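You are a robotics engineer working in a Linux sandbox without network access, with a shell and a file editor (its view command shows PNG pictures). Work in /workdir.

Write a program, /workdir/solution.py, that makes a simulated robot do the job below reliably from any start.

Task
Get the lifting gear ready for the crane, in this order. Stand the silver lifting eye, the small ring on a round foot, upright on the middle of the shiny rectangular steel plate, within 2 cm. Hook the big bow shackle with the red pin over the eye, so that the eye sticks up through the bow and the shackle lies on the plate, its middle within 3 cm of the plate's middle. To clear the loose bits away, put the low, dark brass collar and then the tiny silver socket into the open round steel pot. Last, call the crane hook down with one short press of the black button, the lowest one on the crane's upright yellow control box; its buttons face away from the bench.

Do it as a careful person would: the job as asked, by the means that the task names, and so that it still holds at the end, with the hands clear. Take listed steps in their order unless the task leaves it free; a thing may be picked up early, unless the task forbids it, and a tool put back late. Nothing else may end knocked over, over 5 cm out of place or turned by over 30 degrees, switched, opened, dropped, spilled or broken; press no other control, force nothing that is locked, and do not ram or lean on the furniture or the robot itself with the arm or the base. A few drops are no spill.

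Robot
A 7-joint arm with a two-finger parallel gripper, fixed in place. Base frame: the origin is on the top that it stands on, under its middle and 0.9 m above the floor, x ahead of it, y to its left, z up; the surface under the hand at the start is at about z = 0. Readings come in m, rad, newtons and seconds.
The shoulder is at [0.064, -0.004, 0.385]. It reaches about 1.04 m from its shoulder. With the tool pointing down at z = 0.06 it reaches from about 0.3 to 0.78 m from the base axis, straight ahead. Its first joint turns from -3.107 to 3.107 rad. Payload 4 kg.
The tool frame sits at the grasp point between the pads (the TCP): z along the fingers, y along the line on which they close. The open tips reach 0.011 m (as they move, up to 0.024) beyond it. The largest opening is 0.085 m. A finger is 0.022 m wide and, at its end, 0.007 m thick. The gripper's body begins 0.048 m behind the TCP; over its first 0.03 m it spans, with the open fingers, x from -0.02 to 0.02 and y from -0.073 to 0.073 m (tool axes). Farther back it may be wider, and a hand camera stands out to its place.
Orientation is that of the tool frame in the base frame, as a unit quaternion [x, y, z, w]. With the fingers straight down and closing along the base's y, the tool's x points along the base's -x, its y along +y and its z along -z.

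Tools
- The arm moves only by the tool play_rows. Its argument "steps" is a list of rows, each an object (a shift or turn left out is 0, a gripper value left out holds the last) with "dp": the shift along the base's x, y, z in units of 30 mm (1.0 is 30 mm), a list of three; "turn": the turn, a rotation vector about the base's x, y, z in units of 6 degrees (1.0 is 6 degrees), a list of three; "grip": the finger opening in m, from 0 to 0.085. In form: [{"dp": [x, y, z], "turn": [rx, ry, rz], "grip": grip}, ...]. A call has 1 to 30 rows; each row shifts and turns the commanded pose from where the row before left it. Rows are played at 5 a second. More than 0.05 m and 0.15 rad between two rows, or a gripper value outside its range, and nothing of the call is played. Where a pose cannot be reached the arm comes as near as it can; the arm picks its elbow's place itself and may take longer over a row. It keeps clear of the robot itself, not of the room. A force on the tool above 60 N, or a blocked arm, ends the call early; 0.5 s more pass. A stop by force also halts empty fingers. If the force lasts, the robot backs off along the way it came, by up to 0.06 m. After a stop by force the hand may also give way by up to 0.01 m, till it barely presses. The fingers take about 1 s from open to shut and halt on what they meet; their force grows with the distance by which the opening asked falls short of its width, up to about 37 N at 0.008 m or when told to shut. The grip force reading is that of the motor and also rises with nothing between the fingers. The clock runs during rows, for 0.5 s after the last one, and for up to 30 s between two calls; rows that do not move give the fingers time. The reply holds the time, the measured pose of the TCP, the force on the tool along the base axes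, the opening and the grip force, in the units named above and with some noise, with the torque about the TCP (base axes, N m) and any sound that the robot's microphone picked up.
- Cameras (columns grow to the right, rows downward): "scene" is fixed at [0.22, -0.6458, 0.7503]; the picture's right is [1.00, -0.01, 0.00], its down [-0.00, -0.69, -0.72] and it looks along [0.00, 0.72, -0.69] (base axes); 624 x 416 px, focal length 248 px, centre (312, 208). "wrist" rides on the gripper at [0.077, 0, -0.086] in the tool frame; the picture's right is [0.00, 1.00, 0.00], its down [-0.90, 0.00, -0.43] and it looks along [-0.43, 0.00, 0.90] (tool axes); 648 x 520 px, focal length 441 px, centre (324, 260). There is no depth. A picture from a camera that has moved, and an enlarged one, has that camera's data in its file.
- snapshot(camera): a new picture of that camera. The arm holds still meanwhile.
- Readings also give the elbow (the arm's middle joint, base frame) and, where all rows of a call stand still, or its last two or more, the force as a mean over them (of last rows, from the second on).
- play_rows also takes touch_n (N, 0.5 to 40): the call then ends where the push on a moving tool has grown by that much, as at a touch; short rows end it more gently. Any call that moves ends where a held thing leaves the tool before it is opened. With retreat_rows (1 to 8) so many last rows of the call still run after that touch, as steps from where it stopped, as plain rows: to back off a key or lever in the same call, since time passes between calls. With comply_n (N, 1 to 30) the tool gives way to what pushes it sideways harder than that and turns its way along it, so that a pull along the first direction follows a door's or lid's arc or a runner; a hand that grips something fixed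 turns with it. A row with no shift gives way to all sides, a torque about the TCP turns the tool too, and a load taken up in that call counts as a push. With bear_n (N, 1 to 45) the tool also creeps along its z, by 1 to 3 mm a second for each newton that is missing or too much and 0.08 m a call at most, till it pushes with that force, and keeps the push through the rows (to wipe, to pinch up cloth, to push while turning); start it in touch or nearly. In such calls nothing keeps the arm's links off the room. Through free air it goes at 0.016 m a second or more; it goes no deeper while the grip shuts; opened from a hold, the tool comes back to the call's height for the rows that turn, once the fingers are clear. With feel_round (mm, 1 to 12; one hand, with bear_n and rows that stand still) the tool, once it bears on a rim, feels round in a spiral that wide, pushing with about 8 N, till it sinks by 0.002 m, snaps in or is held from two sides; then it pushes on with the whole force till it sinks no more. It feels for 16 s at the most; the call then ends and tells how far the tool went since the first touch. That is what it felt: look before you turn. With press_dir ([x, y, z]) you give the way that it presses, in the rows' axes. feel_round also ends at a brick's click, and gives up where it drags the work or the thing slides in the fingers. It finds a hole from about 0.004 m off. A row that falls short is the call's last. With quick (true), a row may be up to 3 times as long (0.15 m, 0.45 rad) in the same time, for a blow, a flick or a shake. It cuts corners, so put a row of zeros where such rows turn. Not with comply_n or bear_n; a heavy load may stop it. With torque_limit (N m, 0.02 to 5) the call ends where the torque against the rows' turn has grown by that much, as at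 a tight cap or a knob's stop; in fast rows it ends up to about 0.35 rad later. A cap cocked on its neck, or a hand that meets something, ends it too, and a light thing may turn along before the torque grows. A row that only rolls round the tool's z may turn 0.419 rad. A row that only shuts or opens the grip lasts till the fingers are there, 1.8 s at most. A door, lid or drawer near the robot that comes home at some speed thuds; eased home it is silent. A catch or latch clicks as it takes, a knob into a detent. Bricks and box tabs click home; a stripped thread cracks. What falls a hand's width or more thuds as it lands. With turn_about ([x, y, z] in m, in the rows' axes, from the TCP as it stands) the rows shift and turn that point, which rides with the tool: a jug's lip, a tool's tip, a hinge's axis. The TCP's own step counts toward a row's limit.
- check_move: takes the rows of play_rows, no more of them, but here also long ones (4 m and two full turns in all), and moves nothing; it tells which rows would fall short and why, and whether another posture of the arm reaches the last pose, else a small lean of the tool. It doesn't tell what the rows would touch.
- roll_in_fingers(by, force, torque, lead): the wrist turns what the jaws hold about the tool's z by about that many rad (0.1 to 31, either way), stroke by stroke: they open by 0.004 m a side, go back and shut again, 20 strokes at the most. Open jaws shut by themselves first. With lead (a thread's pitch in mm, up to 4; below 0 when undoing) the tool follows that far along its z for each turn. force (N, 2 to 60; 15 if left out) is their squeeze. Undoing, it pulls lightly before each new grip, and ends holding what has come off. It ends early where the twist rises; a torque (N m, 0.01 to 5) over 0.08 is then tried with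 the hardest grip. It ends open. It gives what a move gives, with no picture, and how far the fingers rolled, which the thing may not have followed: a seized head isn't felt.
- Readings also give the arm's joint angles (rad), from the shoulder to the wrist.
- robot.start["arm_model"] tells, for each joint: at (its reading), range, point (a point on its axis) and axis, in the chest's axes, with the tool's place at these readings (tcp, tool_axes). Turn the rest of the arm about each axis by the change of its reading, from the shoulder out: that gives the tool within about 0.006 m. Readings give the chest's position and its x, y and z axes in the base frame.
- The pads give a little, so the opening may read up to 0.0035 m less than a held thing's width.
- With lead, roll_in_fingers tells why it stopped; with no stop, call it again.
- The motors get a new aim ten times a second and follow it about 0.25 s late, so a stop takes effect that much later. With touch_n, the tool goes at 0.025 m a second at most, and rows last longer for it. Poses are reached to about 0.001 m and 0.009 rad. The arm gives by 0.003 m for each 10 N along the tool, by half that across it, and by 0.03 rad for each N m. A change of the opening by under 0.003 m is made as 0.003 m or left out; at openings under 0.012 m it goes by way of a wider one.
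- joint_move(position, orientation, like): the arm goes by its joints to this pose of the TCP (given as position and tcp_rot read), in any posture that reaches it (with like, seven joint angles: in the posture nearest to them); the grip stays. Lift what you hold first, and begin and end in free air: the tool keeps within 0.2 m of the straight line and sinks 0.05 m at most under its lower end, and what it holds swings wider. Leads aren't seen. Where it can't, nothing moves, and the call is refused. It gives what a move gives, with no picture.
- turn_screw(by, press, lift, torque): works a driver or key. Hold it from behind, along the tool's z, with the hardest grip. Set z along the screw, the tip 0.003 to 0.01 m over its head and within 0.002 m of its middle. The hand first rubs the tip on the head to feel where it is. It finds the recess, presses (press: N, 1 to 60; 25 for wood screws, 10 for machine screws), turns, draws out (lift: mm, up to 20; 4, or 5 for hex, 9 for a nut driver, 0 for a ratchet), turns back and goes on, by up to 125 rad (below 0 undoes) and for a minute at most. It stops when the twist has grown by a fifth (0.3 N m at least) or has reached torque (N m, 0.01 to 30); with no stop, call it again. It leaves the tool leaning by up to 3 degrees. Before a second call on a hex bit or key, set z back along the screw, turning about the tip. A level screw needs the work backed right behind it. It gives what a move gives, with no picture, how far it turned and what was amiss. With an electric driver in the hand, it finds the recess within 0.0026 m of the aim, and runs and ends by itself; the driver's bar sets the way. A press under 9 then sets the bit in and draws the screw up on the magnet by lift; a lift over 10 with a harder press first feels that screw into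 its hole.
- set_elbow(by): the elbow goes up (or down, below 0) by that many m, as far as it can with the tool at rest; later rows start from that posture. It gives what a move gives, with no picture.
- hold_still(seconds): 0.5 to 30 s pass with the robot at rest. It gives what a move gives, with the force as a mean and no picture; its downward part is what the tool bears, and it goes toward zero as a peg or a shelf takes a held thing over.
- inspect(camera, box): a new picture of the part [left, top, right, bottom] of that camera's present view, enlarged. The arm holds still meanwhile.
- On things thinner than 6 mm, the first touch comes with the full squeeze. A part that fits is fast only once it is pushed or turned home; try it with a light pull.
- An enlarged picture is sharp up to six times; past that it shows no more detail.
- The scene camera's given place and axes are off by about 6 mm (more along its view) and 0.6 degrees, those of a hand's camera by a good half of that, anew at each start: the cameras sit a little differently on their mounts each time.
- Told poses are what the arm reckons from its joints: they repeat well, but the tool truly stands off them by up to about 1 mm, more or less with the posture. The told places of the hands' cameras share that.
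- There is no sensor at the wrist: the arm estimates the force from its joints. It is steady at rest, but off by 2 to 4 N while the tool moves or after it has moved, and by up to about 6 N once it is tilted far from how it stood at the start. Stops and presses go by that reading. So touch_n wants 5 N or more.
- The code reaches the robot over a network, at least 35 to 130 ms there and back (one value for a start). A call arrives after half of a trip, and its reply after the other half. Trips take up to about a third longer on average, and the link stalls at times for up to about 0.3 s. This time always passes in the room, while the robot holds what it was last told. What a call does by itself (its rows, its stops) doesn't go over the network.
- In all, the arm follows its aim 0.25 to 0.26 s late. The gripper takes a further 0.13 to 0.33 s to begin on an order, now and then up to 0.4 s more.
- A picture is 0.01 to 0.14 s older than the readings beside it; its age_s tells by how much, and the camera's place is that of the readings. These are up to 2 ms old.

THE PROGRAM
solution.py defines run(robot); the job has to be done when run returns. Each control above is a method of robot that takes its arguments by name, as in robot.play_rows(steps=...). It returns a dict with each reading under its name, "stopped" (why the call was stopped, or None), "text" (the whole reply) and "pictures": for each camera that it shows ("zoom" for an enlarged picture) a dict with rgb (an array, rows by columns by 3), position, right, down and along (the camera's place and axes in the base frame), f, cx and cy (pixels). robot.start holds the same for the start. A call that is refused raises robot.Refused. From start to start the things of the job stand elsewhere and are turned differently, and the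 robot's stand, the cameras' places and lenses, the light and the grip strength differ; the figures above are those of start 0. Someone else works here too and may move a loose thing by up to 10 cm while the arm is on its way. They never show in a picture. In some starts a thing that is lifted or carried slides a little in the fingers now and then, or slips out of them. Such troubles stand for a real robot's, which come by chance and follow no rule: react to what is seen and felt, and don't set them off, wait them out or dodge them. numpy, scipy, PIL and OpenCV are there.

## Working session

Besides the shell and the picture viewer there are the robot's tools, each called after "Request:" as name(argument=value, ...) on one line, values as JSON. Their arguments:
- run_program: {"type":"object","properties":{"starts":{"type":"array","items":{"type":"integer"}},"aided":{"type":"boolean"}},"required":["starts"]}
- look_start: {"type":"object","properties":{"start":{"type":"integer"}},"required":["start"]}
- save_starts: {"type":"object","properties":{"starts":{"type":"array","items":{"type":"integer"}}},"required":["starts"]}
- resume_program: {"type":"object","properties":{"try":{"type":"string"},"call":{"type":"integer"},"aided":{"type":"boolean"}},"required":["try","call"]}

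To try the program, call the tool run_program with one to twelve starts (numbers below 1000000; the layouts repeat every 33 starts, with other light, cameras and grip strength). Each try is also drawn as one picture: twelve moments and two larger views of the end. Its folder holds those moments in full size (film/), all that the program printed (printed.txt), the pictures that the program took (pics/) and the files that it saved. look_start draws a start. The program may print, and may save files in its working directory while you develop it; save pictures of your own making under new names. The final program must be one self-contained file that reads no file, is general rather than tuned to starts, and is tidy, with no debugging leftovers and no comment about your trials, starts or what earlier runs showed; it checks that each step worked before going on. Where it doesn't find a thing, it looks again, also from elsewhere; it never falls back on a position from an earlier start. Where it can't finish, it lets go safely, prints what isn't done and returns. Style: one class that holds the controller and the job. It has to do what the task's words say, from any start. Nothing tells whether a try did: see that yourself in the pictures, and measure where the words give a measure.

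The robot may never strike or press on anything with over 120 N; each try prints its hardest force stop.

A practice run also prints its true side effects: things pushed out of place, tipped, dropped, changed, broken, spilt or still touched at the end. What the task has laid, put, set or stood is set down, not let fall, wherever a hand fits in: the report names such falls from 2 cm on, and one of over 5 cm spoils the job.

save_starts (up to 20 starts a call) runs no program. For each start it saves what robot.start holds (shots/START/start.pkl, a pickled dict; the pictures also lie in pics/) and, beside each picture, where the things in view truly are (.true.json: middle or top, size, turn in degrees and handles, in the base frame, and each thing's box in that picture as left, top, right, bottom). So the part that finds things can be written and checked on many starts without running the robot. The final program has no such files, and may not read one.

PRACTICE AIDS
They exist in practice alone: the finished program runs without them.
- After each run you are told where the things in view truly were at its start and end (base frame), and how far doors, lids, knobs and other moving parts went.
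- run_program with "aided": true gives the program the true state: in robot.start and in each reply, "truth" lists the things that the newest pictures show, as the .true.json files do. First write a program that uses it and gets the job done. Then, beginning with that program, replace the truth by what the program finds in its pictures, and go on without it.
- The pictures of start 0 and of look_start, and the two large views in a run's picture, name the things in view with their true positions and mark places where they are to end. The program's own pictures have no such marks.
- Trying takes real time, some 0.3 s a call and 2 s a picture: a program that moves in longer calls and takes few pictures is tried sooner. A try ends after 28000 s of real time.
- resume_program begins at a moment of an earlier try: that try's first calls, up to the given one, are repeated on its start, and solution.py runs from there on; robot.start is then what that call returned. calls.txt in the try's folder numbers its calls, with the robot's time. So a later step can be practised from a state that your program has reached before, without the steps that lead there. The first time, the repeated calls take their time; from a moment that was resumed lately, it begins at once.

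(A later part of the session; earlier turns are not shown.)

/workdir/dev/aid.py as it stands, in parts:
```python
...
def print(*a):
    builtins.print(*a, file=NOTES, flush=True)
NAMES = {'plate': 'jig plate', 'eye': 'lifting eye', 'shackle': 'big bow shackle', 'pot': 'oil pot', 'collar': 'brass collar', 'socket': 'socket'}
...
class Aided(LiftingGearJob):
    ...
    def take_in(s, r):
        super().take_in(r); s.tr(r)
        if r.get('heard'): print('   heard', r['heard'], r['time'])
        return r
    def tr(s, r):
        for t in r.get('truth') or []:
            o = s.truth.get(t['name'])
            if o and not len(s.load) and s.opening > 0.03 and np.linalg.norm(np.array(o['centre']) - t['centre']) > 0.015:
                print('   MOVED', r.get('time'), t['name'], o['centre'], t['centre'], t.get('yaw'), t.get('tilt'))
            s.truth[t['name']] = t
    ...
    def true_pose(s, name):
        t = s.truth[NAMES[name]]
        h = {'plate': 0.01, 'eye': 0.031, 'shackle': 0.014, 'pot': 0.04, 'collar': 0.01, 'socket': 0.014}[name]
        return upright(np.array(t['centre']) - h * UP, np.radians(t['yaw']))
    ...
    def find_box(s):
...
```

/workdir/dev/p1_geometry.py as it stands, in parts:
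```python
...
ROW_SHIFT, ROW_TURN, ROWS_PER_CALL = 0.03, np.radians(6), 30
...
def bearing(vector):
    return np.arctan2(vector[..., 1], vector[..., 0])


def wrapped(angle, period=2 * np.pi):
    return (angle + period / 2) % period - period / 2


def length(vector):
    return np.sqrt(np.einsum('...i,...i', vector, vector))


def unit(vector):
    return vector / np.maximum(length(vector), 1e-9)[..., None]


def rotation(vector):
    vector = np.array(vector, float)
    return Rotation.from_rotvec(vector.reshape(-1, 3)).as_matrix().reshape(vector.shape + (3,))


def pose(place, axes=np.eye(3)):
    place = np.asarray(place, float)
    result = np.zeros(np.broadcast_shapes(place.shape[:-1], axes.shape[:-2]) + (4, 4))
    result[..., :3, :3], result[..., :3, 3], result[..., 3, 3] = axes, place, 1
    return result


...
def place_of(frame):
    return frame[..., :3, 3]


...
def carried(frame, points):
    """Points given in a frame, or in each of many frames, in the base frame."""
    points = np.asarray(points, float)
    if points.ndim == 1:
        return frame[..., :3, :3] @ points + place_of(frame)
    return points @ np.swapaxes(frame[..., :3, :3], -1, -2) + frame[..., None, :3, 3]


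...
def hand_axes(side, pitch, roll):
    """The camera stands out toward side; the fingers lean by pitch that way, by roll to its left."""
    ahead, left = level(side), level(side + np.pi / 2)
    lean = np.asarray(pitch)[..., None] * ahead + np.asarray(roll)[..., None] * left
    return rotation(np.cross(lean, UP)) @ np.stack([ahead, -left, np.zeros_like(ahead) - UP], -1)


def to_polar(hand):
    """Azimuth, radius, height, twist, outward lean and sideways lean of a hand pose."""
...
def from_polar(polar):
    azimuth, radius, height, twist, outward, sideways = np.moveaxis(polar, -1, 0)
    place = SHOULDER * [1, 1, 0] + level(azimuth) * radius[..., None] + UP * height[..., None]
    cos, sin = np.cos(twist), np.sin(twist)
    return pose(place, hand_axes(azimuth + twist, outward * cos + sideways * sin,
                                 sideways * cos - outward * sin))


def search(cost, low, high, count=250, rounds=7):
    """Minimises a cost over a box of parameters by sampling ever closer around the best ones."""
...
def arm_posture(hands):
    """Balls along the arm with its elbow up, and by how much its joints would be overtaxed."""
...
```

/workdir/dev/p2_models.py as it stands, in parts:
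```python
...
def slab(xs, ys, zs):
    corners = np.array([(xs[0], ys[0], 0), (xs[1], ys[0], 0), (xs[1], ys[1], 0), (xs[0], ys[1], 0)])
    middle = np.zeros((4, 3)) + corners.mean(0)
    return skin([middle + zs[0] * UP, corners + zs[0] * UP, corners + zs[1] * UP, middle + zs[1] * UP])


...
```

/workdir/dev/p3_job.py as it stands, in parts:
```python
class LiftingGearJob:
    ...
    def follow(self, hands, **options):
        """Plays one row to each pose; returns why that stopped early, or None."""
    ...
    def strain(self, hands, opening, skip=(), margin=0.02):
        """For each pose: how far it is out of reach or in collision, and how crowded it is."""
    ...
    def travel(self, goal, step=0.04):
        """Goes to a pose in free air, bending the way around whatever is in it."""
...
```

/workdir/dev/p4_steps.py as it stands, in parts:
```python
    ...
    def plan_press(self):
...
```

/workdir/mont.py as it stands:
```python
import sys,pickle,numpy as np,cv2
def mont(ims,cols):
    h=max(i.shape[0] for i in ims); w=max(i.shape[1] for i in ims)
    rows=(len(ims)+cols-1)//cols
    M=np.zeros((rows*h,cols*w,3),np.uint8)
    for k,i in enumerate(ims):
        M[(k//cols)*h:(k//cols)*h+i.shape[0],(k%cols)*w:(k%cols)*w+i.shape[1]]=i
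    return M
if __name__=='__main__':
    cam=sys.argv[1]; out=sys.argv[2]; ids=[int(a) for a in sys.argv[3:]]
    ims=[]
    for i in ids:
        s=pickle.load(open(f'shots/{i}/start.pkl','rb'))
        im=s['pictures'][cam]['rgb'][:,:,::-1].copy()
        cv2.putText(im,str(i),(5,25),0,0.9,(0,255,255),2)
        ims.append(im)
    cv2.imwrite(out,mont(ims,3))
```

```bash
cd /workdir/runs && for i in 1 2 3 7 9 12; do echo "--- $i"; grep -E "travel|MOVED|LOST|in hand shackle|eye in bow" 010_start$i/notes.txt | cut -c1-170; done
```

```text
--- 1
    in hand shackle [21. -0.  2.] tilt 3 op 0.0764 gf 30.2
    in hand shackle [21.  0.  2.] tilt 3 op 0.0764 gf 30.9
    in hand shackle [21. -0.  2.] tilt 2 op 0.0764 gf 30.9
    in hand shackle [22. -1.  3.] tilt 3 op 0.0764 gf 30.7
  ==  eye in bow [12. -0. 17.] 0
   MOVED 101.2 data plate [1.08, -0.07, 0.003] [1.08, 0.01, 0.003] 4.0 0
   MOVED None data plate [1.08, 0.01, 0.003] [1.08, -0.07, 0.003] -3.0 0
   MOVED None data plate [1.08, -0.07, 0.003] [1.08, 0.01, 0.003] 4.0 0
   MOVED None data plate [1.08, 0.01, 0.003] [1.08, -0.07, 0.003] -3.0 0
   MOVED None data plate [1.08, -0.07, 0.003] [1.08, 0.01, 0.003] 4.0 0
   MOVED 103.0 data plate [1.08, 0.01, 0.003] [1.08, -0.07, 0.003] -3.0 0
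   MOVED 103.0 data plate [1.08, -0.07, 0.003] [1.08, 0.01, 0.003] 4.0 0
   MOVED 104.2 data plate [1.08, 0.01, 0.003] [1.08, -0.07, 0.003] -3.0 0
   MOVED 104.2 data plate [1.08, -0.07, 0.003] [1.08, 0.01, 0.003] 4.0 0
   MOVED 106.8 data plate [1.08, 0.01, 0.003] [1.08, -0.07, 0.003] -3.0 0
   MOVED 106.8 data plate [1.08, -0.07, 0.003] [1.08, 0.01, 0.003] 4.0 0
   MOVED 108.4 data plate [1.08, 0.01, 0.003] [1.08, -0.07, 0.003] -3.0 0
   MOVED 108.4 data plate [1.08, -0.07, 0.003] [1.08, 0.01, 0.003] 4.0 0
   MOVED 128.2 data plate [1.08, 0.01, 0.003] [1.08, -0.07, 0.003] -3.0 0
   MOVED 131.9 data plate [1.08, -0.07, 0.003] [1.08, 0.01, 0.003] 4.0 0
   MOVED None data plate [1.08, 0.01, 0.003] [1.08, -0.07, 0.003] -3.0 0
   MOVED None data plate [1.08, -0.07, 0.003] [1.08, 0.01, 0.003] 4.0 0
   MOVED None data plate [1.08, 0.01, 0.003] [1.08, -0.07, 0.003] -3.0 0
   MOVED None data plate [1.08, -0.07, 0.003] [1.08, 0.01, 0.003] 4.0 0
   MOVED 133.5 data plate [1.08, 0.01, 0.003] [1.08, -0.07, 0.003] -3.0 0
   MOVED 133.5 data plate [1.08, -0.07, 0.003] [1.08, 0.01, 0.003] 4.0 0
   MOVED None data plate [1.08, 0.01, 0.003] [1.08, -0.07, 0.003] -3.0 0
   MOVED None data plate [1.08, -0.07, 0.003] [1.08, 0.01, 0.003] 4.0 0
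   MOVED None data plate [1.08, 0.01, 0.003] [1.08, -0.07, 0.003] -3.0 0
   MOVED None data plate [1.08, -0.07, 0.003] [1.08, 0.01, 0.003] 4.0 0
   MOVED 135.6 data plate [1.08, 0.01, 0.003] [1.08, -0.07, 0.003] -3.0 0
   MOVED 135.6 data plate [1.08, -0.07, 0.003] [1.08, 0.01, 0.003] 4.0 0
--- 2
    in hand shackle [21.  0. -1.] tilt 14 op 0.076 gf 32.8
    in hand shackle [22. -0. -0.] tilt 15 op 0.076 gf 32.5
    in hand shackle [21. -0. -0.] tilt 15 op 0.076 gf 32.7
    in hand shackle [23. -0.  4.] tilt 3 op 0.0756 gf 31.3
  ==  eye in bow [11.  0. 17.] 0
   MOVED 89.3 data plate [1.08, -0.02, 0.003] [1.08, 0.06, 0.003] 4.0 0
   MOVED None data plate [1.08, 0.06, 0.003] [1.08, -0.02, 0.003] -3.0 0
   MOVED None data plate [1.08, -0.02, 0.003] [1.08, 0.06, 0.003] 4.0 0
   MOVED None data plate [1.08, 0.06, 0.003] [1.08, -0.02, 0.003] -3.0 0
   MOVED None data plate [1.08, -0.02, 0.003] [1.08, 0.06, 0.003] 4.0 0
   MOVED 90.6 data plate [1.08, 0.06, 0.003] [1.08, -0.02, 0.003] -3.0 0
   MOVED 90.6 data plate [1.08, -0.02, 0.003] [1.08, 0.06, 0.003] 4.0 0
   MOVED 118.2 data plate [1.08, 0.06, 0.003] [1.08, -0.02, 0.003] -3.0 0
   MOVED 118.2 data plate [1.08, -0.02, 0.003] [1.08, 0.06, 0.003] 4.0 0
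   MOVED 121.3 data plate [1.08, 0.06, 0.003] [1.08, -0.02, 0.003] -3.0 0
   MOVED 121.3 data plate [1.08, -0.02, 0.003] [1.08, 0.06, 0.003] 4.0 0
   MOVED None data plate [1.08, 0.06, 0.003] [1.08, -0.02, 0.003] -3.0 0
   MOVED None data plate [1.08, -0.02, 0.003] [1.08, 0.06, 0.003] 4.0 0
   MOVED None data plate [1.08, 0.06, 0.003] [1.08, -0.02, 0.003] -3.0 0
   MOVED None data plate [1.08, -0.02, 0.003] [1.08, 0.06, 0.003] 4.0 0
   MOVED 123.0 data plate [1.08, 0.06, 0.003] [1.08, -0.02, 0.003] -3.0 0
   MOVED 123.0 data plate [1.08, -0.02, 0.003] [1.08, 0.06, 0.003] 4.0 0
   MOVED None data plate [1.08, 0.06, 0.003] [1.08, -0.02, 0.003] -3.0 0
   MOVED None data plate [1.08, -0.02, 0.003] [1.08, 0.06, 0.003] 4.0 0
   MOVED None data plate [1.08, 0.06, 0.003] [1.08, -0.02, 0.003] -3.0 0
   MOVED None data plate [1.08, -0.02, 0.003] [1.08, 0.06, 0.003] 4.0 0
   MOVED 125.1 data plate [1.08, 0.06, 0.003] [1.08, -0.02, 0.003] -3.0 0
   MOVED 125.1 data plate [1.08, -0.02, 0.003] [1.08, 0.06, 0.003] 4.0 0
   MOVED 127.2 data plate [1.08, 0.06, 0.003] [1.08, -0.02, 0.003] -3.0 0
   MOVED 127.2 data plate [1.08, -0.02, 0.003] [1.08, 0.06, 0.003] 4.0 0
   MOVED None data plate [1.08, 0.06, 0.003] [1.08, -0.02, 0.003] -3.0 0
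   MOVED None data plate [1.08, -0.02, 0.003] [1.08, 0.06, 0.003] 4.0 0
   MOVED None data plate [1.08, 0.06, 0.003] [1.08, -0.02, 0.003] -3.0 0
   MOVED None data plate [1.08, -0.02, 0.003] [1.08, 0.06, 0.003] 4.0 0
   MOVED 129.1 data plate [1.08, 0.06, 0.003] [1.08, -0.02, 0.003] -3.0 0
   MOVED 129.1 data plate [1.08, -0.02, 0.003] [1.08, 0.06, 0.003] 4.0 0
   MOVED 130.3 data plate [1.08, 0.06, 0.003] [1.08, -0.02, 0.003] -3.0 0
   MOVED 130.3 data plate [1.08, -0.02, 0.003] [1.08, 0.06, 0.003] 4.0 0
   MOVED 132.9 data plate [1.08, 0.06, 0.003] [1.08, -0.02, 0.003] -3.0 0
   MOVED 132.9 data plate [1.08, -0.02, 0.003] [1.08, 0.06, 0.003] 4.0 0
--- 3
    in hand shackle [22. -0.  2.] tilt 3 op 0.076 gf 34.0
    in hand shackle [22. -0.  2.] tilt 3 op 0.076 gf 33.8
    in hand shackle [23. -1.  3.] tilt 3 op 0.076 gf 33.5
    in hand shackle [23.  0.  4.] tilt 3 op 0.0755 gf 33.5
  ==  eye in bow [11. -0. 17.] 0
   MOVED 100.7 brass collar [0.659, 0.042, 0.01] [0.664, 0.129, 0.01] 75.0 0
   MOVED 142.3 data plate [1.08, 0.01, 0.003] [1.08, -0.07, 0.003] -3.0 0
   MOVED 142.3 data plate [1.08, -0.07, 0.003] [1.08, 0.01, 0.003] 4.0 0
   MOVED 142.3 magnetised punch [1.25, -0.01, 0.008] [1.25, -0.08, 0.008] -3.0 0
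   MOVED 142.3 magnetised punch [1.25, -0.08, 0.008] [1.25, -0.01, 0.008] 4.0 0
   MOVED 147.3 data plate [1.08, 0.01, 0.003] [1.08, -0.07, 0.003] -3.0 0
   MOVED 147.3 data plate [1.08, -0.07, 0.003] [1.08, 0.01, 0.003] 4.0 0
   MOVED None data plate [1.08, 0.01, 0.003] [1.08, -0.07, 0.003] -3.0 0
--- 7
   MOVED 31.1 data plate [0.813, 0.785, 0.003] [0.757, 0.841, 0.003] 49.0 0
   MOVED 33.7 data plate [0.757, 0.841, 0.003] [0.813, 0.785, 0.003] 42.0 0
   MOVED 33.7 data plate [0.813, 0.785, 0.003] [0.757, 0.841, 0.003] 49.0 0
    in hand shackle [21.  0.  2.] tilt 3 op 0.0763 gf 43.7
    in hand shackle [21. -1.  2.] tilt 2 op 0.0763 gf 44.0
    in hand shackle [21.  0.  2.] tilt 3 op 0.0763 gf 43.1
    in hand shackle [21. -0.  2.] tilt 3 op 0.0759 gf 43.4
  ==  eye in bow [12. -1. 17.] 0
   MOVED 94.5 data plate [0.757, 0.841, 0.003] [0.813, 0.785, 0.003] 42.0 0
   MOVED 97.6 data plate [0.813, 0.785, 0.003] [0.757, 0.841, 0.003] 49.0 0
   MOVED None data plate [0.757, 0.841, 0.003] [0.813, 0.785, 0.003] 42.0 0
   MOVED None data plate [0.813, 0.785, 0.003] [0.757, 0.841, 0.003] 49.0 0
   MOVED None data plate [0.757, 0.841, 0.003] [0.813, 0.785, 0.003] 42.0 0
   MOVED None data plate [0.813, 0.785, 0.003] [0.757, 0.841, 0.003] 49.0 0
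   MOVED 99.1 data plate [0.757, 0.841, 0.003] [0.813, 0.785, 0.003] 42.0 0
   MOVED 99.1 data plate [0.813, 0.785, 0.003] [0.757, 0.841, 0.003] 49.0 0
   MOVED 100.3 data plate [0.757, 0.841, 0.003] [0.813, 0.785, 0.003] 42.0 0
   MOVED 100.3 data plate [0.813, 0.785, 0.003] [0.757, 0.841, 0.003] 49.0 0
   MOVED 102.9 data plate [0.757, 0.841, 0.003] [0.813, 0.785, 0.003] 42.0 0
   MOVED 102.9 data plate [0.813, 0.785, 0.003] [0.757, 0.841, 0.003] 49.0 0
   MOVED 104.5 data plate [0.757, 0.841, 0.003] [0.813, 0.785, 0.003] 42.0 0
   MOVED 104.5 data plate [0.813, 0.785, 0.003] [0.757, 0.841, 0.003] 49.0 0
   MOVED 119.0 data plate [0.757, 0.841, 0.003] [0.813, 0.785, 0.003] 42.0 0
   MOVED 126.2 data plate [0.813, 0.785, 0.003] [0.757, 0.841, 0.003] 49.0 0
   MOVED None data plate [0.757, 0.841, 0.003] [0.813, 0.785, 0.003] 42.0 0
   MOVED None data plate [0.813, 0.785, 0.003] [0.757, 0.841, 0.003] 49.0 0
   MOVED None data plate [0.757, 0.841, 0.003] [0.813, 0.785, 0.003] 42.0 0
   MOVED None data plate [0.813, 0.785, 0.003] [0.757, 0.841, 0.003] 49.0 0
   MOVED 128.1 data plate [0.757, 0.841, 0.003] [0.813, 0.785, 0.003] 42.0 0
   MOVED 128.1 data plate [0.813, 0.785, 0.003] [0.757, 0.841, 0.003] 49.0 0
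   MOVED 129.4 data plate [0.757, 0.841, 0.003] [0.813, 0.785, 0.003] 42.0 0
   MOVED 129.4 data plate [0.813, 0.785, 0.003] [0.757, 0.841, 0.003] 49.0 0
   MOVED 132.1 data plate [0.757, 0.841, 0.003] [0.813, 0.785, 0.003] 42.0 0
   MOVED 132.1 data plate [0.813, 0.785, 0.003] [0.757, 0.841, 0.003] 49.0 0
--- 9
    in hand shackle [21. -0.  3.] tilt 3 op 0.0763 gf 43.1
    in hand shackle [21. -0.  2.] tilt 3 op 0.0763 gf 43.0
    in hand shackle [21.  1.  2.] tilt 3 op 0.0763 gf 42.8
    in hand shackle [21.  0.  2.] tilt 3 op 0.0763 gf 43.3
  ==  eye in bow [12.  0. 17.] 0
   MOVED 136.4 data plate [1.08, -0.07, 0.003] [1.08, 0.01, 0.003] 4.0 0
   MOVED None data plate [1.08, 0.01, 0.003] [1.08, -0.07, 0.003] -3.0 0
   MOVED None data plate [1.08, -0.07, 0.003] [1.08, 0.01, 0.003] 4.0 0
   MOVED None data plate [1.08, 0.01, 0.003] [1.08, -0.07, 0.003] -3.0 0
   MOVED None data plate [1.08, -0.07, 0.003] [1.08, 0.01, 0.003] 4.0 0
   MOVED 138.1 data plate [1.08, 0.01, 0.003] [1.08, -0.07, 0.003] -3.0 0
   MOVED 138.1 data plate [1.08, -0.07, 0.003] [1.08, 0.01, 0.003] 4.0 0
   MOVED 139.4 data plate [1.08, 0.01, 0.003] [1.08, -0.07, 0.003] -3.0 0
   MOVED 139.4 data plate [1.08, -0.07, 0.003] [1.08, 0.01, 0.003] 4.0 0
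   MOVED 142.2 data plate [1.08, 0.01, 0.003] [1.08, -0.07, 0.003] -3.0 0
   MOVED 142.2 data plate [1.08, -0.07, 0.003] [1.08, 0.01, 0.003] 4.0 0
--- 12
    in hand shackle [22. -1.  1.] tilt 22 op 0.076 gf 18.0
    in hand shackle [21.  0.  1.] tilt 21 op 0.076 gf 18.5
    in hand shackle [21.  1.  1.] tilt 22 op 0.076 gf 17.7
    in hand shackle [23.  1.  6.] tilt 2 op 0.076 gf 17.5
  ==  eye in bow [10.  1. 16.] 0
   MOVED 102.5 brass collar [0.474, -0.012, 0.01] [0.394, -0.014, 0.01] 121.0 0
   MOVED 151.4 data plate [1.08, -0.07, 0.003] [1.08, 0.01, 0.003] 4.0 0
   MOVED None data plate [1.08, 0.01, 0.003] [1.08, -0.07, 0.003] -3.0 0
   MOVED None data plate [1.08, -0.07, 0.003] [1.08, 0.01, 0.003] 4.0 0
   MOVED None data plate [1.08, 0.01, 0.003] [1.08, -0.07, 0.003] -3.0 0
   MOVED None data plate [1.08, -0.07, 0.003] [1.08, 0.01, 0.003] 4.0 0
   MOVED 153.3 data plate [1.08, 0.01, 0.003] [1.08, -0.07, 0.003] -3.0 0
   MOVED 153.3 data plate [1.08, -0.07, 0.003] [1.08, 0.01, 0.003] 4.0 0
   MOVED 154.4 data plate [1.08, 0.01, 0.003] [1.08, -0.07, 0.003] -3.0 0
   MOVED 154.4 data plate [1.08, -0.07, 0.003] [1.08, 0.01, 0.003] 4.0 0
   MOVED 157.0 data plate [1.08, 0.01, 0.003] [1.08, -0.07, 0.003] -3.0 0
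   MOVED 157.0 data plate [1.08, -0.07, 0.003] [1.08, 0.01, 0.003] 4.0 0
```

```bash
cd /workdir && sed -i "s/if o and not len(s.load) and s.opening > 0.03 and/if o and t['name'] in NAMES.values() and not len(s.load) and/" dev/aid.py && cat > off.py <<'E'
import pickle,numpy as np,solution as S
from types import SimpleNamespace
def mock(l,q7=None):
    j=S.Aided.__new__(S.Aided); j.hand=l['hand']; j.box=l['box']; j.load=np.zeros((0,4)); j.truth=l['known']
    j.things={n:j.true_pose(n) for n in S.NAMES if S.NAMES[n] in j.truth}
    j.reply={'opening':0.0,'joint angles':[0]*6+[S.to_polar(j.hand)[3]],'time':0,'force':[0,0,0]}
    return j
E
python - <<'E'
from off import *
for st in (5,13):
    L=pickle.load(open(f'runs/010_start{st}/log.pkl','rb')); l=[l for l in L if l['tag']!='button'][-1]; j=mock(l)
    hands,ok=j.plan_press()
    got=[]; j.follow=lambda h,**k: got.append(h); j.note=lambda *a:None
    j.travel(hands[0]); inv=np.linalg.inv(j.box)
    for k,h in enumerate(got[0]):
        if k%3==1:
            a,_,ex=S.arm_posture(h); print(st,k,'tcp',np.round(S.carried(inv,h[:3,3]),2),'wrist',np.round(S.carried(inv,h[:3,3]-0.31*h[:3,2]),2),'elbow',np.round(S.carried(inv,a[0]),2),np.round(j.strain(h[None],0)[0],3))
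import cv2,glob
from mont import mont
fs=sorted(glob.glob('runs/010_start8/film/*')); print([f.split('/')[-1] for f in fs][-8:])
L=pickle.load(open(f'runs/010_start8/log.pkl','rb'))
ims=[cv2.resize(l['pic']['rgb'][:,:,::-1],None,fx=0.5,fy=0.5,interpolation=cv2.INTER_AREA) for l in L[-5:]]
cv2.imwrite('view/m.png',mont(ims,5))
E
```

```text
5 1 tcp [0.37 0.12 0.2 ] wrist [0.26 0.14 0.49] elbow [-0.03  0.21  0.58] [0.]
5 4 tcp [0.3  0.05 0.16] wrist [0.15 0.01 0.43] elbow [-0.08  0.13  0.61] [0.043]
5 7 tcp [ 0.21 -0.02  0.13] wrist [ 0.02 -0.1   0.36] elbow [-0.13  0.04  0.59] [0.076]
5 10 tcp [ 0.12 -0.07  0.09] wrist [-0.11 -0.17  0.27] elbow [-0.19 -0.04  0.55] [0.]
5 13 tcp [ 0.02 -0.12  0.05] wrist [-0.24 -0.2   0.2 ] elbow [-0.27 -0.09  0.49] [0.]
5 16 tcp [-0.08 -0.15  0.03] wrist [-0.36 -0.21  0.15] elbow [-0.37 -0.12  0.45] [0.]
5 19 tcp [-0.12 -0.15  0.05] wrist [-0.39 -0.24  0.17] elbow [-0.39 -0.12  0.46] [0.]
5 22 tcp [-0.11 -0.14  0.09] wrist [-0.35 -0.29  0.21] elbow [-0.36 -0.12  0.47] [0.]
5 25 tcp [-0.07 -0.12  0.14] wrist [-0.27 -0.33  0.25] elbow [-0.32 -0.11  0.47] [0.]
5 28 tcp [-0.03 -0.11  0.18] wrist [-0.19 -0.35  0.3 ] elbow [-0.27 -0.1   0.46] [0.]
13 1 tcp [0.35 0.31 0.21] wrist [0.22 0.3  0.49] elbow [-0.08  0.29  0.56] [0.]
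13 4 tcp [0.32 0.2  0.2 ] wrist [0.17 0.15 0.47] elbow [-0.11  0.21  0.6 ] [0.]
13 7 tcp [0.27 0.1  0.19] wrist [0.1  0.01 0.43] elbow [-0.14  0.12  0.6 ] [0.053]
13 10 tcp [0.21 0.01 0.18] wrist [ 0.   -0.11  0.38] elbow [-0.18  0.04  0.58] [0.084]
13 13 tcp [ 0.13 -0.07  0.15] wrist [-0.11 -0.19  0.31] elbow [-0.23 -0.03  0.54] [0.]
13 16 tcp [ 0.04 -0.12  0.11] wrist [-0.22 -0.23  0.23] elbow [-0.29 -0.08  0.5 ] [0.]
13 19 tcp [-0.04 -0.14  0.05] wrist [-0.32 -0.24  0.16] elbow [-0.35 -0.11  0.45] [0.]
13 22 tcp [-0.08 -0.14  0.06] wrist [-0.34 -0.27  0.17] elbow [-0.37 -0.12  0.45] [0.]
13 25 tcp [-0.07 -0.13  0.11] wrist [-0.3  -0.32  0.21] elbow [-0.36 -0.12  0.45] [0.]
13 28 tcp [-0.05 -0.12  0.16] wrist [-0.23 -0.35  0.26] elbow [-0.32 -0.11  0.43] [0.]
['04_49s.png', '05_62s.png', '06_67s.png', '07_79s.png', '08_90s.png', '09_101s.png', '10_116s.png', '11_130s.png']
```

View /workdir/view/m.png

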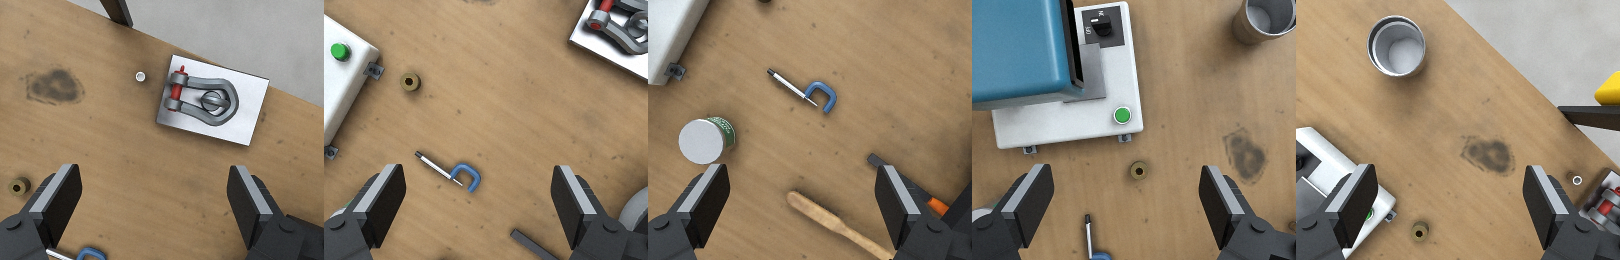

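```bash
cd /workdir && python - <<'E'
import pickle
L=pickle.load(open(f'runs/010_start8/log.pkl','rb'))
for l in L[-5:-3]: print(l['tag'],[(t['name'],t['centre']) for t in l['truth']][:9])
E
cd dev && cat > probe.py <<'E'

def run(robot):
    j = Aided(robot); j.find_box(); data = []
    def rows_for(hands):
        hands = np.concatenate([[j.hand], hands]); sh = np.diff(place_of(hands), axis=0) / ROW_SHIFT
        ax = Rotation.from_matrix(hands[:, :3, :3]); tu = (ax[1:] * ax[:-1].inv()).as_rotvec() / ROW_TURN
        return [{'dp': a.tolist(), 'turn': b.tolist()} for a, b in zip(sh, tu)]
    j.travel(from_polar(np.array([0.9, 0.4, 0.2, -1.0, 0, 0])))
    for name, start, d in (('front', (0.30, 0.19), (-1, 0)), ('left', (0.07, 0.40), (0, -1)), ('corner', (0.25, 0.345), (-0.707, -0.707))):
        for side in (0, 90, 180):
            for z in (0.0165, 0.06, 0.11):
                sd = bearing(np.array(d) * -1.0) - np.radians(side) * (0.9 if side == 180 else 1)
                mid = from_polar(np.array([0.9, 0.4, 0.2, wrapped(sd - 0.9), 0, 0]))
                hands = [mid] + [pose([start[0] + d[0] * k * 0.006, start[1] + d[1] * k * 0.006, z], hand_axes(np.array(sd), np.array(0.), np.array(0.))) for k in range(28)]
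                r = robot.check_move(steps=rows_for(np.array(hands)))
                data.append((name, side, z, r['text'], np.array(hands)))
    pickle.dump(data, open('slab.pkl', 'wb'))
    rng = np.random.default_rng(1); track = []
    j.travel(from_polar(np.array([0.6, 0.45, 0.25, 0, 0, 0])))
    cur = to_polar(j.hand)
    for k in range(22):
        while True:
            g = np.array([rng.uniform(0.5, 1.3), rng.uniform(0.3, 0.62), rng.uniform(0.2, 0.33), rng.uniform(-2.4, 2.4), *(rng.uniform(-0.7, 0.7, 2) * (k % 3 > 0))])
            hs = from_polar(cur + np.linspace(0, 1, 40)[:, None] * (g - cur))
            if j.strain(hs, 0.085)[0].max() == 0: break
        n = int(max(abs(g - cur) @ [0.6, 1, 1, 0, 0, 0] / 0.04, abs(g - cur) @ [1, 0, 0, 1, 1, 1] / 0.14)) + 1
        hs = from_polar(cur + np.linspace(0, 1, n + 1)[1:, None] * (g - cur)); q0 = j.reply['joint angles']
        j.follow(hs); track.append((q0, hs, j.reply['joint angles'], j.reply['elbow'], j.hand)); cur = g
        if k % 5 == 4:
            q0 = j.reply['joint angles']; j.take_in(robot.hold_still(seconds=2)); track.append((q0, j.hand[None], j.reply['joint angles'], j.reply['elbow'], j.hand))
    q0 = j.reply['joint angles']; r = j.take_in(robot.set_elbow(by=0.2)); track.append((q0, j.hand[None], j.reply['joint angles'], j.reply['elbow'], j.hand)); print(r['text'])
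    pickle.dump(track, open('track.pkl', 'wb'))
E
cat p1_geometry.py p2_models.py p3_job.py p4_steps.py aid.py probe.py > ../solution.py
```

```text
survey0 []
survey1 []
```

Request:
run_program(starts=[32], aided=true)

```text
start 32: the program ran to its end; ended at 120 s after 60 calls; force stops 0; side effects: none; picture: runs/011_start32/film.png
truly, at the start (base frame, m): lifting eye middle [0.067, 0.415, 0.031], turned -55.0 degrees; jig plate middle [0.295, 0.321, 0.01], turned -46.0 degrees; big bow shackle middle [0.024, 0.267, 0.014], turned 0.0 degrees; brass collar middle [0.075, 0.53, 0.01], turned 164.0 degrees; oil pot middle [0.232, 0.757, 0.04], turned 173.0 degrees; socket middle [0.387, 0.639, 0.014], turned -4.0 degrees; crane emergency stop middle [0.519, 0.558, 0.31], slid to 0.0 (shut 0.0, open 0.012)
truly, at the end (base frame, m): lifting eye middle [0.067, 0.415, 0.031], turned -55.0 degrees; jig plate middle [0.295, 0.321, 0.01], turned -46.0 degrees; brass collar middle [0.075, 0.53, 0.01], turned 164.0 degrees; oil pot middle [0.232, 0.757, 0.04], turned 173.0 degrees; socket middle [0.387, 0.639, 0.014], turned -4.0 degrees; crane hoist down button middle [0.493, 0.558, 0.16], slid to -0.0 (shut 0.0, open 0.005); crane hoist up button middle [0.493, 0.558, 0.23], slid to -0.0 (shut 0.0, open 0.005); crane emergency stop middle [0.519, 0.558, 0.31], slid to 0.0 (shut 0.0, open 0.012)
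truly, parts that move: crane emergency stop slides from 0 (shut) to 12 (open) mm: 0 at the start, 0 to 0 on the way, 0 at the end; crane hoist down button slides from 0 (shut) to 5 (open) mm: -0 at the start, -0 to -0 on the way, -0 at the end; crane hoist up button slides from 0 (shut) to 5 (open) mm: -0 at the start, -0 to -0 on the way, -0 at the end
```

```bash
cd /workdir && python - <<'E'
import pickle,re,numpy as np,solution as S
D=pickle.load(open('runs/011_start32/slab.pkl','rb'))
print(D[0][3][:420])
for name,side,z,t,h in D:
    m=re.search(r'row (\d+)',t); k=int(m.group(1))-1 if m else None
    print(name,side,z,None if k is None else np.round(h[k][:2,3],3), 'self' if 'itself' in t else t[18:70] if k is not None else '',end=' | ')
print()
T=pickle.load(open('runs/011_start32/track.pkl','rb'))
for q0,hs,q,e,h in T:
    a=S.arm_posture(h)[0][0]; w=h[:3,3]-0.3095*h[:3,2]; n=S.unit(np.cross(S.UP,w-S.SHOULDER))
    print(len(hs),np.round(S.to_polar(h)[1:],1).tolist(),np.round(q,1).tolist(),'lat %.2f dz %.2f'%((e-a)@n,(e-a)[2]),'err %.0f'%(1000*S.length(h[:3,3]-hs[-1][:3,3])))
E
```

```text
would fall short: row 23, 24, 25, 26, 27, 28, 29 (row 23: joint 4 at its end (1 is at the shoulder); short by 0.007 m and 0.0 rad; no clear posture reaches the last pose from here; it does with the tool turned by [0.0, 0.262, 0.0] rad about the base axes)
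front 0 0.0165 [0.174 0.19 ] row 23, 24, 25, 26, 27, 28, 29 (row 23: joint 4 at i | front 0 0.06 [0.198 0.19 ] row 19, 20, 21, 22, 23, 24, 25, 26, 27, 28, 29 (row  | front 0 0.11 [0.192 0.19 ] row 20, 21, 22, 23, 24, 25, 26, 27, 28, 29 (row 20:  | front 90 0.0165 [0.198 0.19 ] row 19, 20, 21, 22, 23, 24, 25, 26, 27, 28, 29 (row  | front 90 0.06 [0.198 0.19 ] row 19, 20, 21, 22, 23, 24, 25, 26, 27, 28, 29 (row  | front 90 0.11 [0.192 0.19 ] row 20, 21, 22, 23, 24, 25, 26, 27, 28, 29 (row 20:  | front 180 0.0165 [0.204 0.19 ] row 18, 19, 20, 21, 22, 23, 24, 25, 26, 27, 28, 29 ( | front 180 0.06 [0.198 0.19 ] row 19, 20, 21, 22, 23, 24, 25, 26, 27, 28, 29 (row  | front 180 0.11 [0.204 0.19 ] row 18, 19, 20, 21, 22, 23, 24, 25, 26, 27, 28, 29 ( | left 0 0.0165 [0.07  0.262] row 25, 26, 27, 28, 29 (row 25: the arm would meet t | left 0 0.06 None  | left 0 0.11 None  | left 90 0.0165 [0.07  0.286] row 21, 22, 23, 24, 25, 26, 27, 28, 29 (row 21: the  | left 90 0.06 [0.07  0.286] row 21, 22, 23, 24, 25, 26, 27, 28, 29 (row 21: the  | left 90 0.11 [0.07  0.262] row 25, 26, 27, 28, 29 (row 25: the arm would meet t | left 180 0.0165 [0.07  0.298] row 19, 20, 21, 22, 23, 24, 25, 26, 27, 28, 29 (row  | left 180 0.06 [0.07  0.244] row 28, 29 (row 28: the arm would meet the robot's b | left 180 0.11 [0.07  0.238] row 29 (row 29: the arm would meet the robot's body; | corner 0 0.0165 [0.152 0.247] row 25, 26, 27, 28, 29 (row 25: the arm would meet t | corner 0 0.06 None  | corner 0 0.11 None  | corner 90 0.0165 [0.165 0.26 ] row 22, 23, 24, 25, 26, 27, 28, 29 (row 22: the arm  | corner 90 0.06 [0.169 0.264] row 21, 22, 23, 24, 25, 26, 27, 28, 29 (row 21: the  | corner 90 0.11 [0.148 0.243] row 26, 27, 28, 29 (row 26: the arm would meet the r | corner 180 0.0165 [0.165 0.26 ] row 22, 23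, 24, 25, 26, 27, 28, 29 (row 22: the arm  | corner 180 0.06 None  | corner 180 0.11 None  | 
21 [0.4, 0.3, -2.3, -0.0, 0.0] [1.8, 0.6, 1.0, 1.8, -0.6, 1.1, -1.7] lat 0.14 dz -0.04 err 1
18 [0.4, 0.3, -1.1, -0.0, 0.7] [0.6, 0.6, 0.7, 1.8, -0.8, 1.5, -0.0] lat 0.09 dz -0.02 err 2
21 [0.3, 0.3, 1.3, 0.2, 0.6] [0.5, 0.3, 0.1, 2.1, -0.8, 1.0, 2.4] lat 0.01 dz -0.00 err 1
33 [0.5, 0.3, -2.1, 0.0, -0.0] [1.2, 0.7, 1.1, 1.7, -0.7, 1.2, -1.5] lat 0.17 dz -0.06 err 2
22 [0.4, 0.3, 0.0, 0.0, 0.3] [1.0, 0.3, 0.4, 1.9, -0.5, 1.1, 0.7] lat 0.04 dz -0.00 err 2
1 [0.4, 0.3, 0.0, 0.0, 0.3] [1.0, 0.3, 0.4, 1.9, -0.5, 1.1, 0.7] lat 0.04 dz -0.00 err 0
21 [0.3, 0.3, 1.7, 0.5, -0.0] [0.9, -0.1, 0.1, 2.5, 0.3, 0.3, 1.4] lat -0.01 dz -0.00 err 1
10 [0.3, 0.3, 1.1, -0.0, 0.0] [0.9, 0.2, 0.2, 2.1, -0.0, 0.9, 1.1] lat 0.01 dz -0.00 err 1
34 [0.4, 0.3, -2.3, 0.2, 0.6] [1.1, 0.5, 0.5, 1.9, -1.0, 1.1, -1.1] lat 0.06 dz -0.01 err 1
16 [0.6, 0.3, -1.2, 0.4, -0.4] [1.9, 0.7, 0.8, 1.6, -0.1, 0.7, -1.3] lat 0.12 dz -0.03 err 1
9 [0.3, 0.3, -1.6, 0.0, -0.0] [1.2, 0.2, 0.0, 2.0, 0.0, 0.9, -1.6] lat -0.00 dz 0.00 err 1
1 [0.3, 0.3, -1.6, 0.0, -0.0] [1.2, 0.2, 0.0, 2.0, 0.0, 0.9, -1.6] lat -0.01 dz 0.00 err 0
10 [0.4, 0.3, -2.4, -0.3, -0.1] [1.3, 0.5, 0.2, 1.7, -0.0, 1.2, -2.4] lat 0.03 dz -0.00 err 1
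33 [0.5, 0.2, 1.1, 0.2, -0.1] [0.3, 0.5, -0.5, 1.8, 0.6, 0.7, 0.6] lat -0.07 dz -0.01 err 2
20 [0.5, 0.3, -0.8, 0.0, -0.0] [1.0, 0.6, -0.3, 1.5, 0.2, 1.1, -0.9] lat -0.04 dz -0.00 err 1
15 [0.4, 0.2, -2.0, -0.3, 0.4] [1.0, 0.7, -0.1, 1.7, -0.3, 1.2, -1.7] lat -0.02 dz -0.00 err 1
21 [0.3, 0.2, -0.4, 0.2, -0.1] [0.9, 0.2, -0.2, 2.3, 0.3, 0.4, -0.7] lat -0.02 dz -0.00 err 1
1 [0.3, 0.2, -0.4, 0.2, -0.1] [0.9, 0.2, -0.2, 2.3, 0.3, 0.4, -0.7] lat -0.02 dz -0.00 err 0
9 [0.6, 0.3, -0.6, -0.0, -0.0] [0.9, 0.7, -0.2, 1.2, 0.1, 1.3, -0.7] lat -0.03 dz -0.00 err 1
13 [0.4, 0.2, -0.9, -0.3, 0.1] [0.5, 0.5, -0.1, 1.8, -0.1, 1.1, -0.8] lat -0.01 dz -0.00 err 1
27 [0.5, 0.3, 1.2, 0.1, 0.6] [0.5, 0.9, -1.0, 1.4, 0.2, 1.1, 1.3] lat -0.17 dz -0.07 err 2
17 [0.5, 0.2, -0.1, 0.0, -0.0] [0.9, 0.6, -0.3, 1.7, 0.2, 0.8, -0.2] lat -0.05 dz -0.00 err 0
15 [0.6, 0.2, 1.3, 0.0, -0.5] [1.0, 0.8, -0.3, 1.4, 0.7, 1.2, 0.6] lat -0.05 dz -0.01 err 0
1 [0.6, 0.2, 1.3, 0.0, -0.5] [1.0, 0.8, -0.3, 1.4, 0.7, 1.2, 0.6] lat -0.05 dz -0.01 err 0
16 [0.4, 0.2, 1.7, -0.5, 0.3] [0.8, 1.0, -0.8, 1.2, 0.2, 1.6, 1.5] lat -0.13 dz -0.04 err 1
11 [0.4, 0.2, 1.6, 0.0, 0.0] [0.2, 0.6, -0.6, 1.8, 0.4, 0.9, 1.3] lat -0.09 dz -0.01 err 1
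1 [0.4, 0.2, 1.6, 0.0, 0.0] [0.3, 0.5, -0.5, 1.8, 0.3, 0.8, 1.3] lat -0.07 dz -0.01 err 0
```

```bash
cd /workdir && cat > ikfit.py <<'E'
import pickle,numpy as np,solution as S
from scipy.spatial.transform import Rotation as Rot
from scipy.optimize import minimize
M=pickle.load(open('shots/32/start.pkl','rb'))['arm_model']; CH=np.array([0,0,0.3847])
at=np.array(M['at']); P0=np.array(M['point'])+CH; A0=np.array(M['axis']); T0=S.pose(np.array(M['tcp'])+CH,np.array(M['tool_axes']).T)
def fk(q):
    T=np.eye(4); P=[];A=[]
    for i in range(7):
        P.append(S.carried(T,P0[i])); A.append(T[:3,:3]@A0[i]); R=S.rotation(A0[i]*(q[i]-at[i])); T=T@S.pose(P0[i]-R@P0[i],R)
    return T@T0,np.array(P),np.array(A)
def sim(q,hs,par):
    q=np.array(q,float); k=par[:7]; W=np.exp(par[7:14])
    for h in list(hs)+[hs[-1]]*2:
        for it in range(2):
            T,P,A=fk(q); J=np.vstack([np.cross(A,T[:3,3]-P).T,A.T]); e=np.hstack([h[:3,3]-T[:3,3],Rot.from_matrix(h[:3,:3]@T[:3,:3].T).as_rotvec()])
            Ji=W[:,None]*J.T@np.linalg.inv(J@(W[:,None]*J.T)+1e-6*np.eye(6))
            g=-k*q if it==0 else 0*q
            q=q+Ji@e+(g-Ji@J@g)
    return q
T=pickle.load(open('runs/011_start32/track.pkl','rb'))[:-1]
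def errs(par): return np.array([np.linalg.norm(fk(sim(q0,hs,par))[1][3]-e) for q0,hs,q,e,h in T])
if __name__=='__main__':
    print(np.round(errs(np.zeros(14))*100).astype(int))
    for k in (0.01,0.03,0.1):
        p=np.zeros(14); p[2]=k; print('q3',k,np.round(errs(p)*100).astype(int))
        p=np.zeros(14); p[6]=k; print('q7',k,np.round(errs(p)*100).astype(int))
E
python ikfit.py; tail -3 runs/011_start32/notes.txt | cut -c1-400
```

```text
[0 0 0 1 0 0 0 0 1 0 6 0 0 0 0 0 0 0 0 0 0 0 0 0 0 0]
q3 0.01 [2 1 0 2 1 0 0 0 2 1 5 0 0 0 0 0 0 0 0 0 2 1 0 0 1 1]
q7 0.01 [1 1 0 1 0 0 0 0 1 1 6 0 1 1 0 1 0 0 0 0 0 1 0 0 1 1]
q3 0.03 [4 3 1 6 2 0 0 0 3 2 5 0 0 1 1 1 0 0 1 0 4 2 1 0 3 2]
q7 0.03 [3 2 1 1 1 0 0 0 1 3 7 0 2 3 0 3 1 0 1 1 1 1 0 0 3 3]
q3 0.1 [10  7  3 12  5  1  1  0  5  5  3  0  1  2  3  1  1  0  1  1  9  4  2  1
  7  5]
q7 0.1 [10  5  6  1  2  0  0  0  0  8 13  0  8  6  1  9  4  0  3  4  5  3  1  1
  9 10]
out of reach, approached as far as the arm can: row 1
chest position: [0.0, 0.0, 0.3847]
chest axes: [[1.0, 0.0, 0.0], [0.0, 1.0, 0.0], [0.0, 0.0, 1.0]]
```

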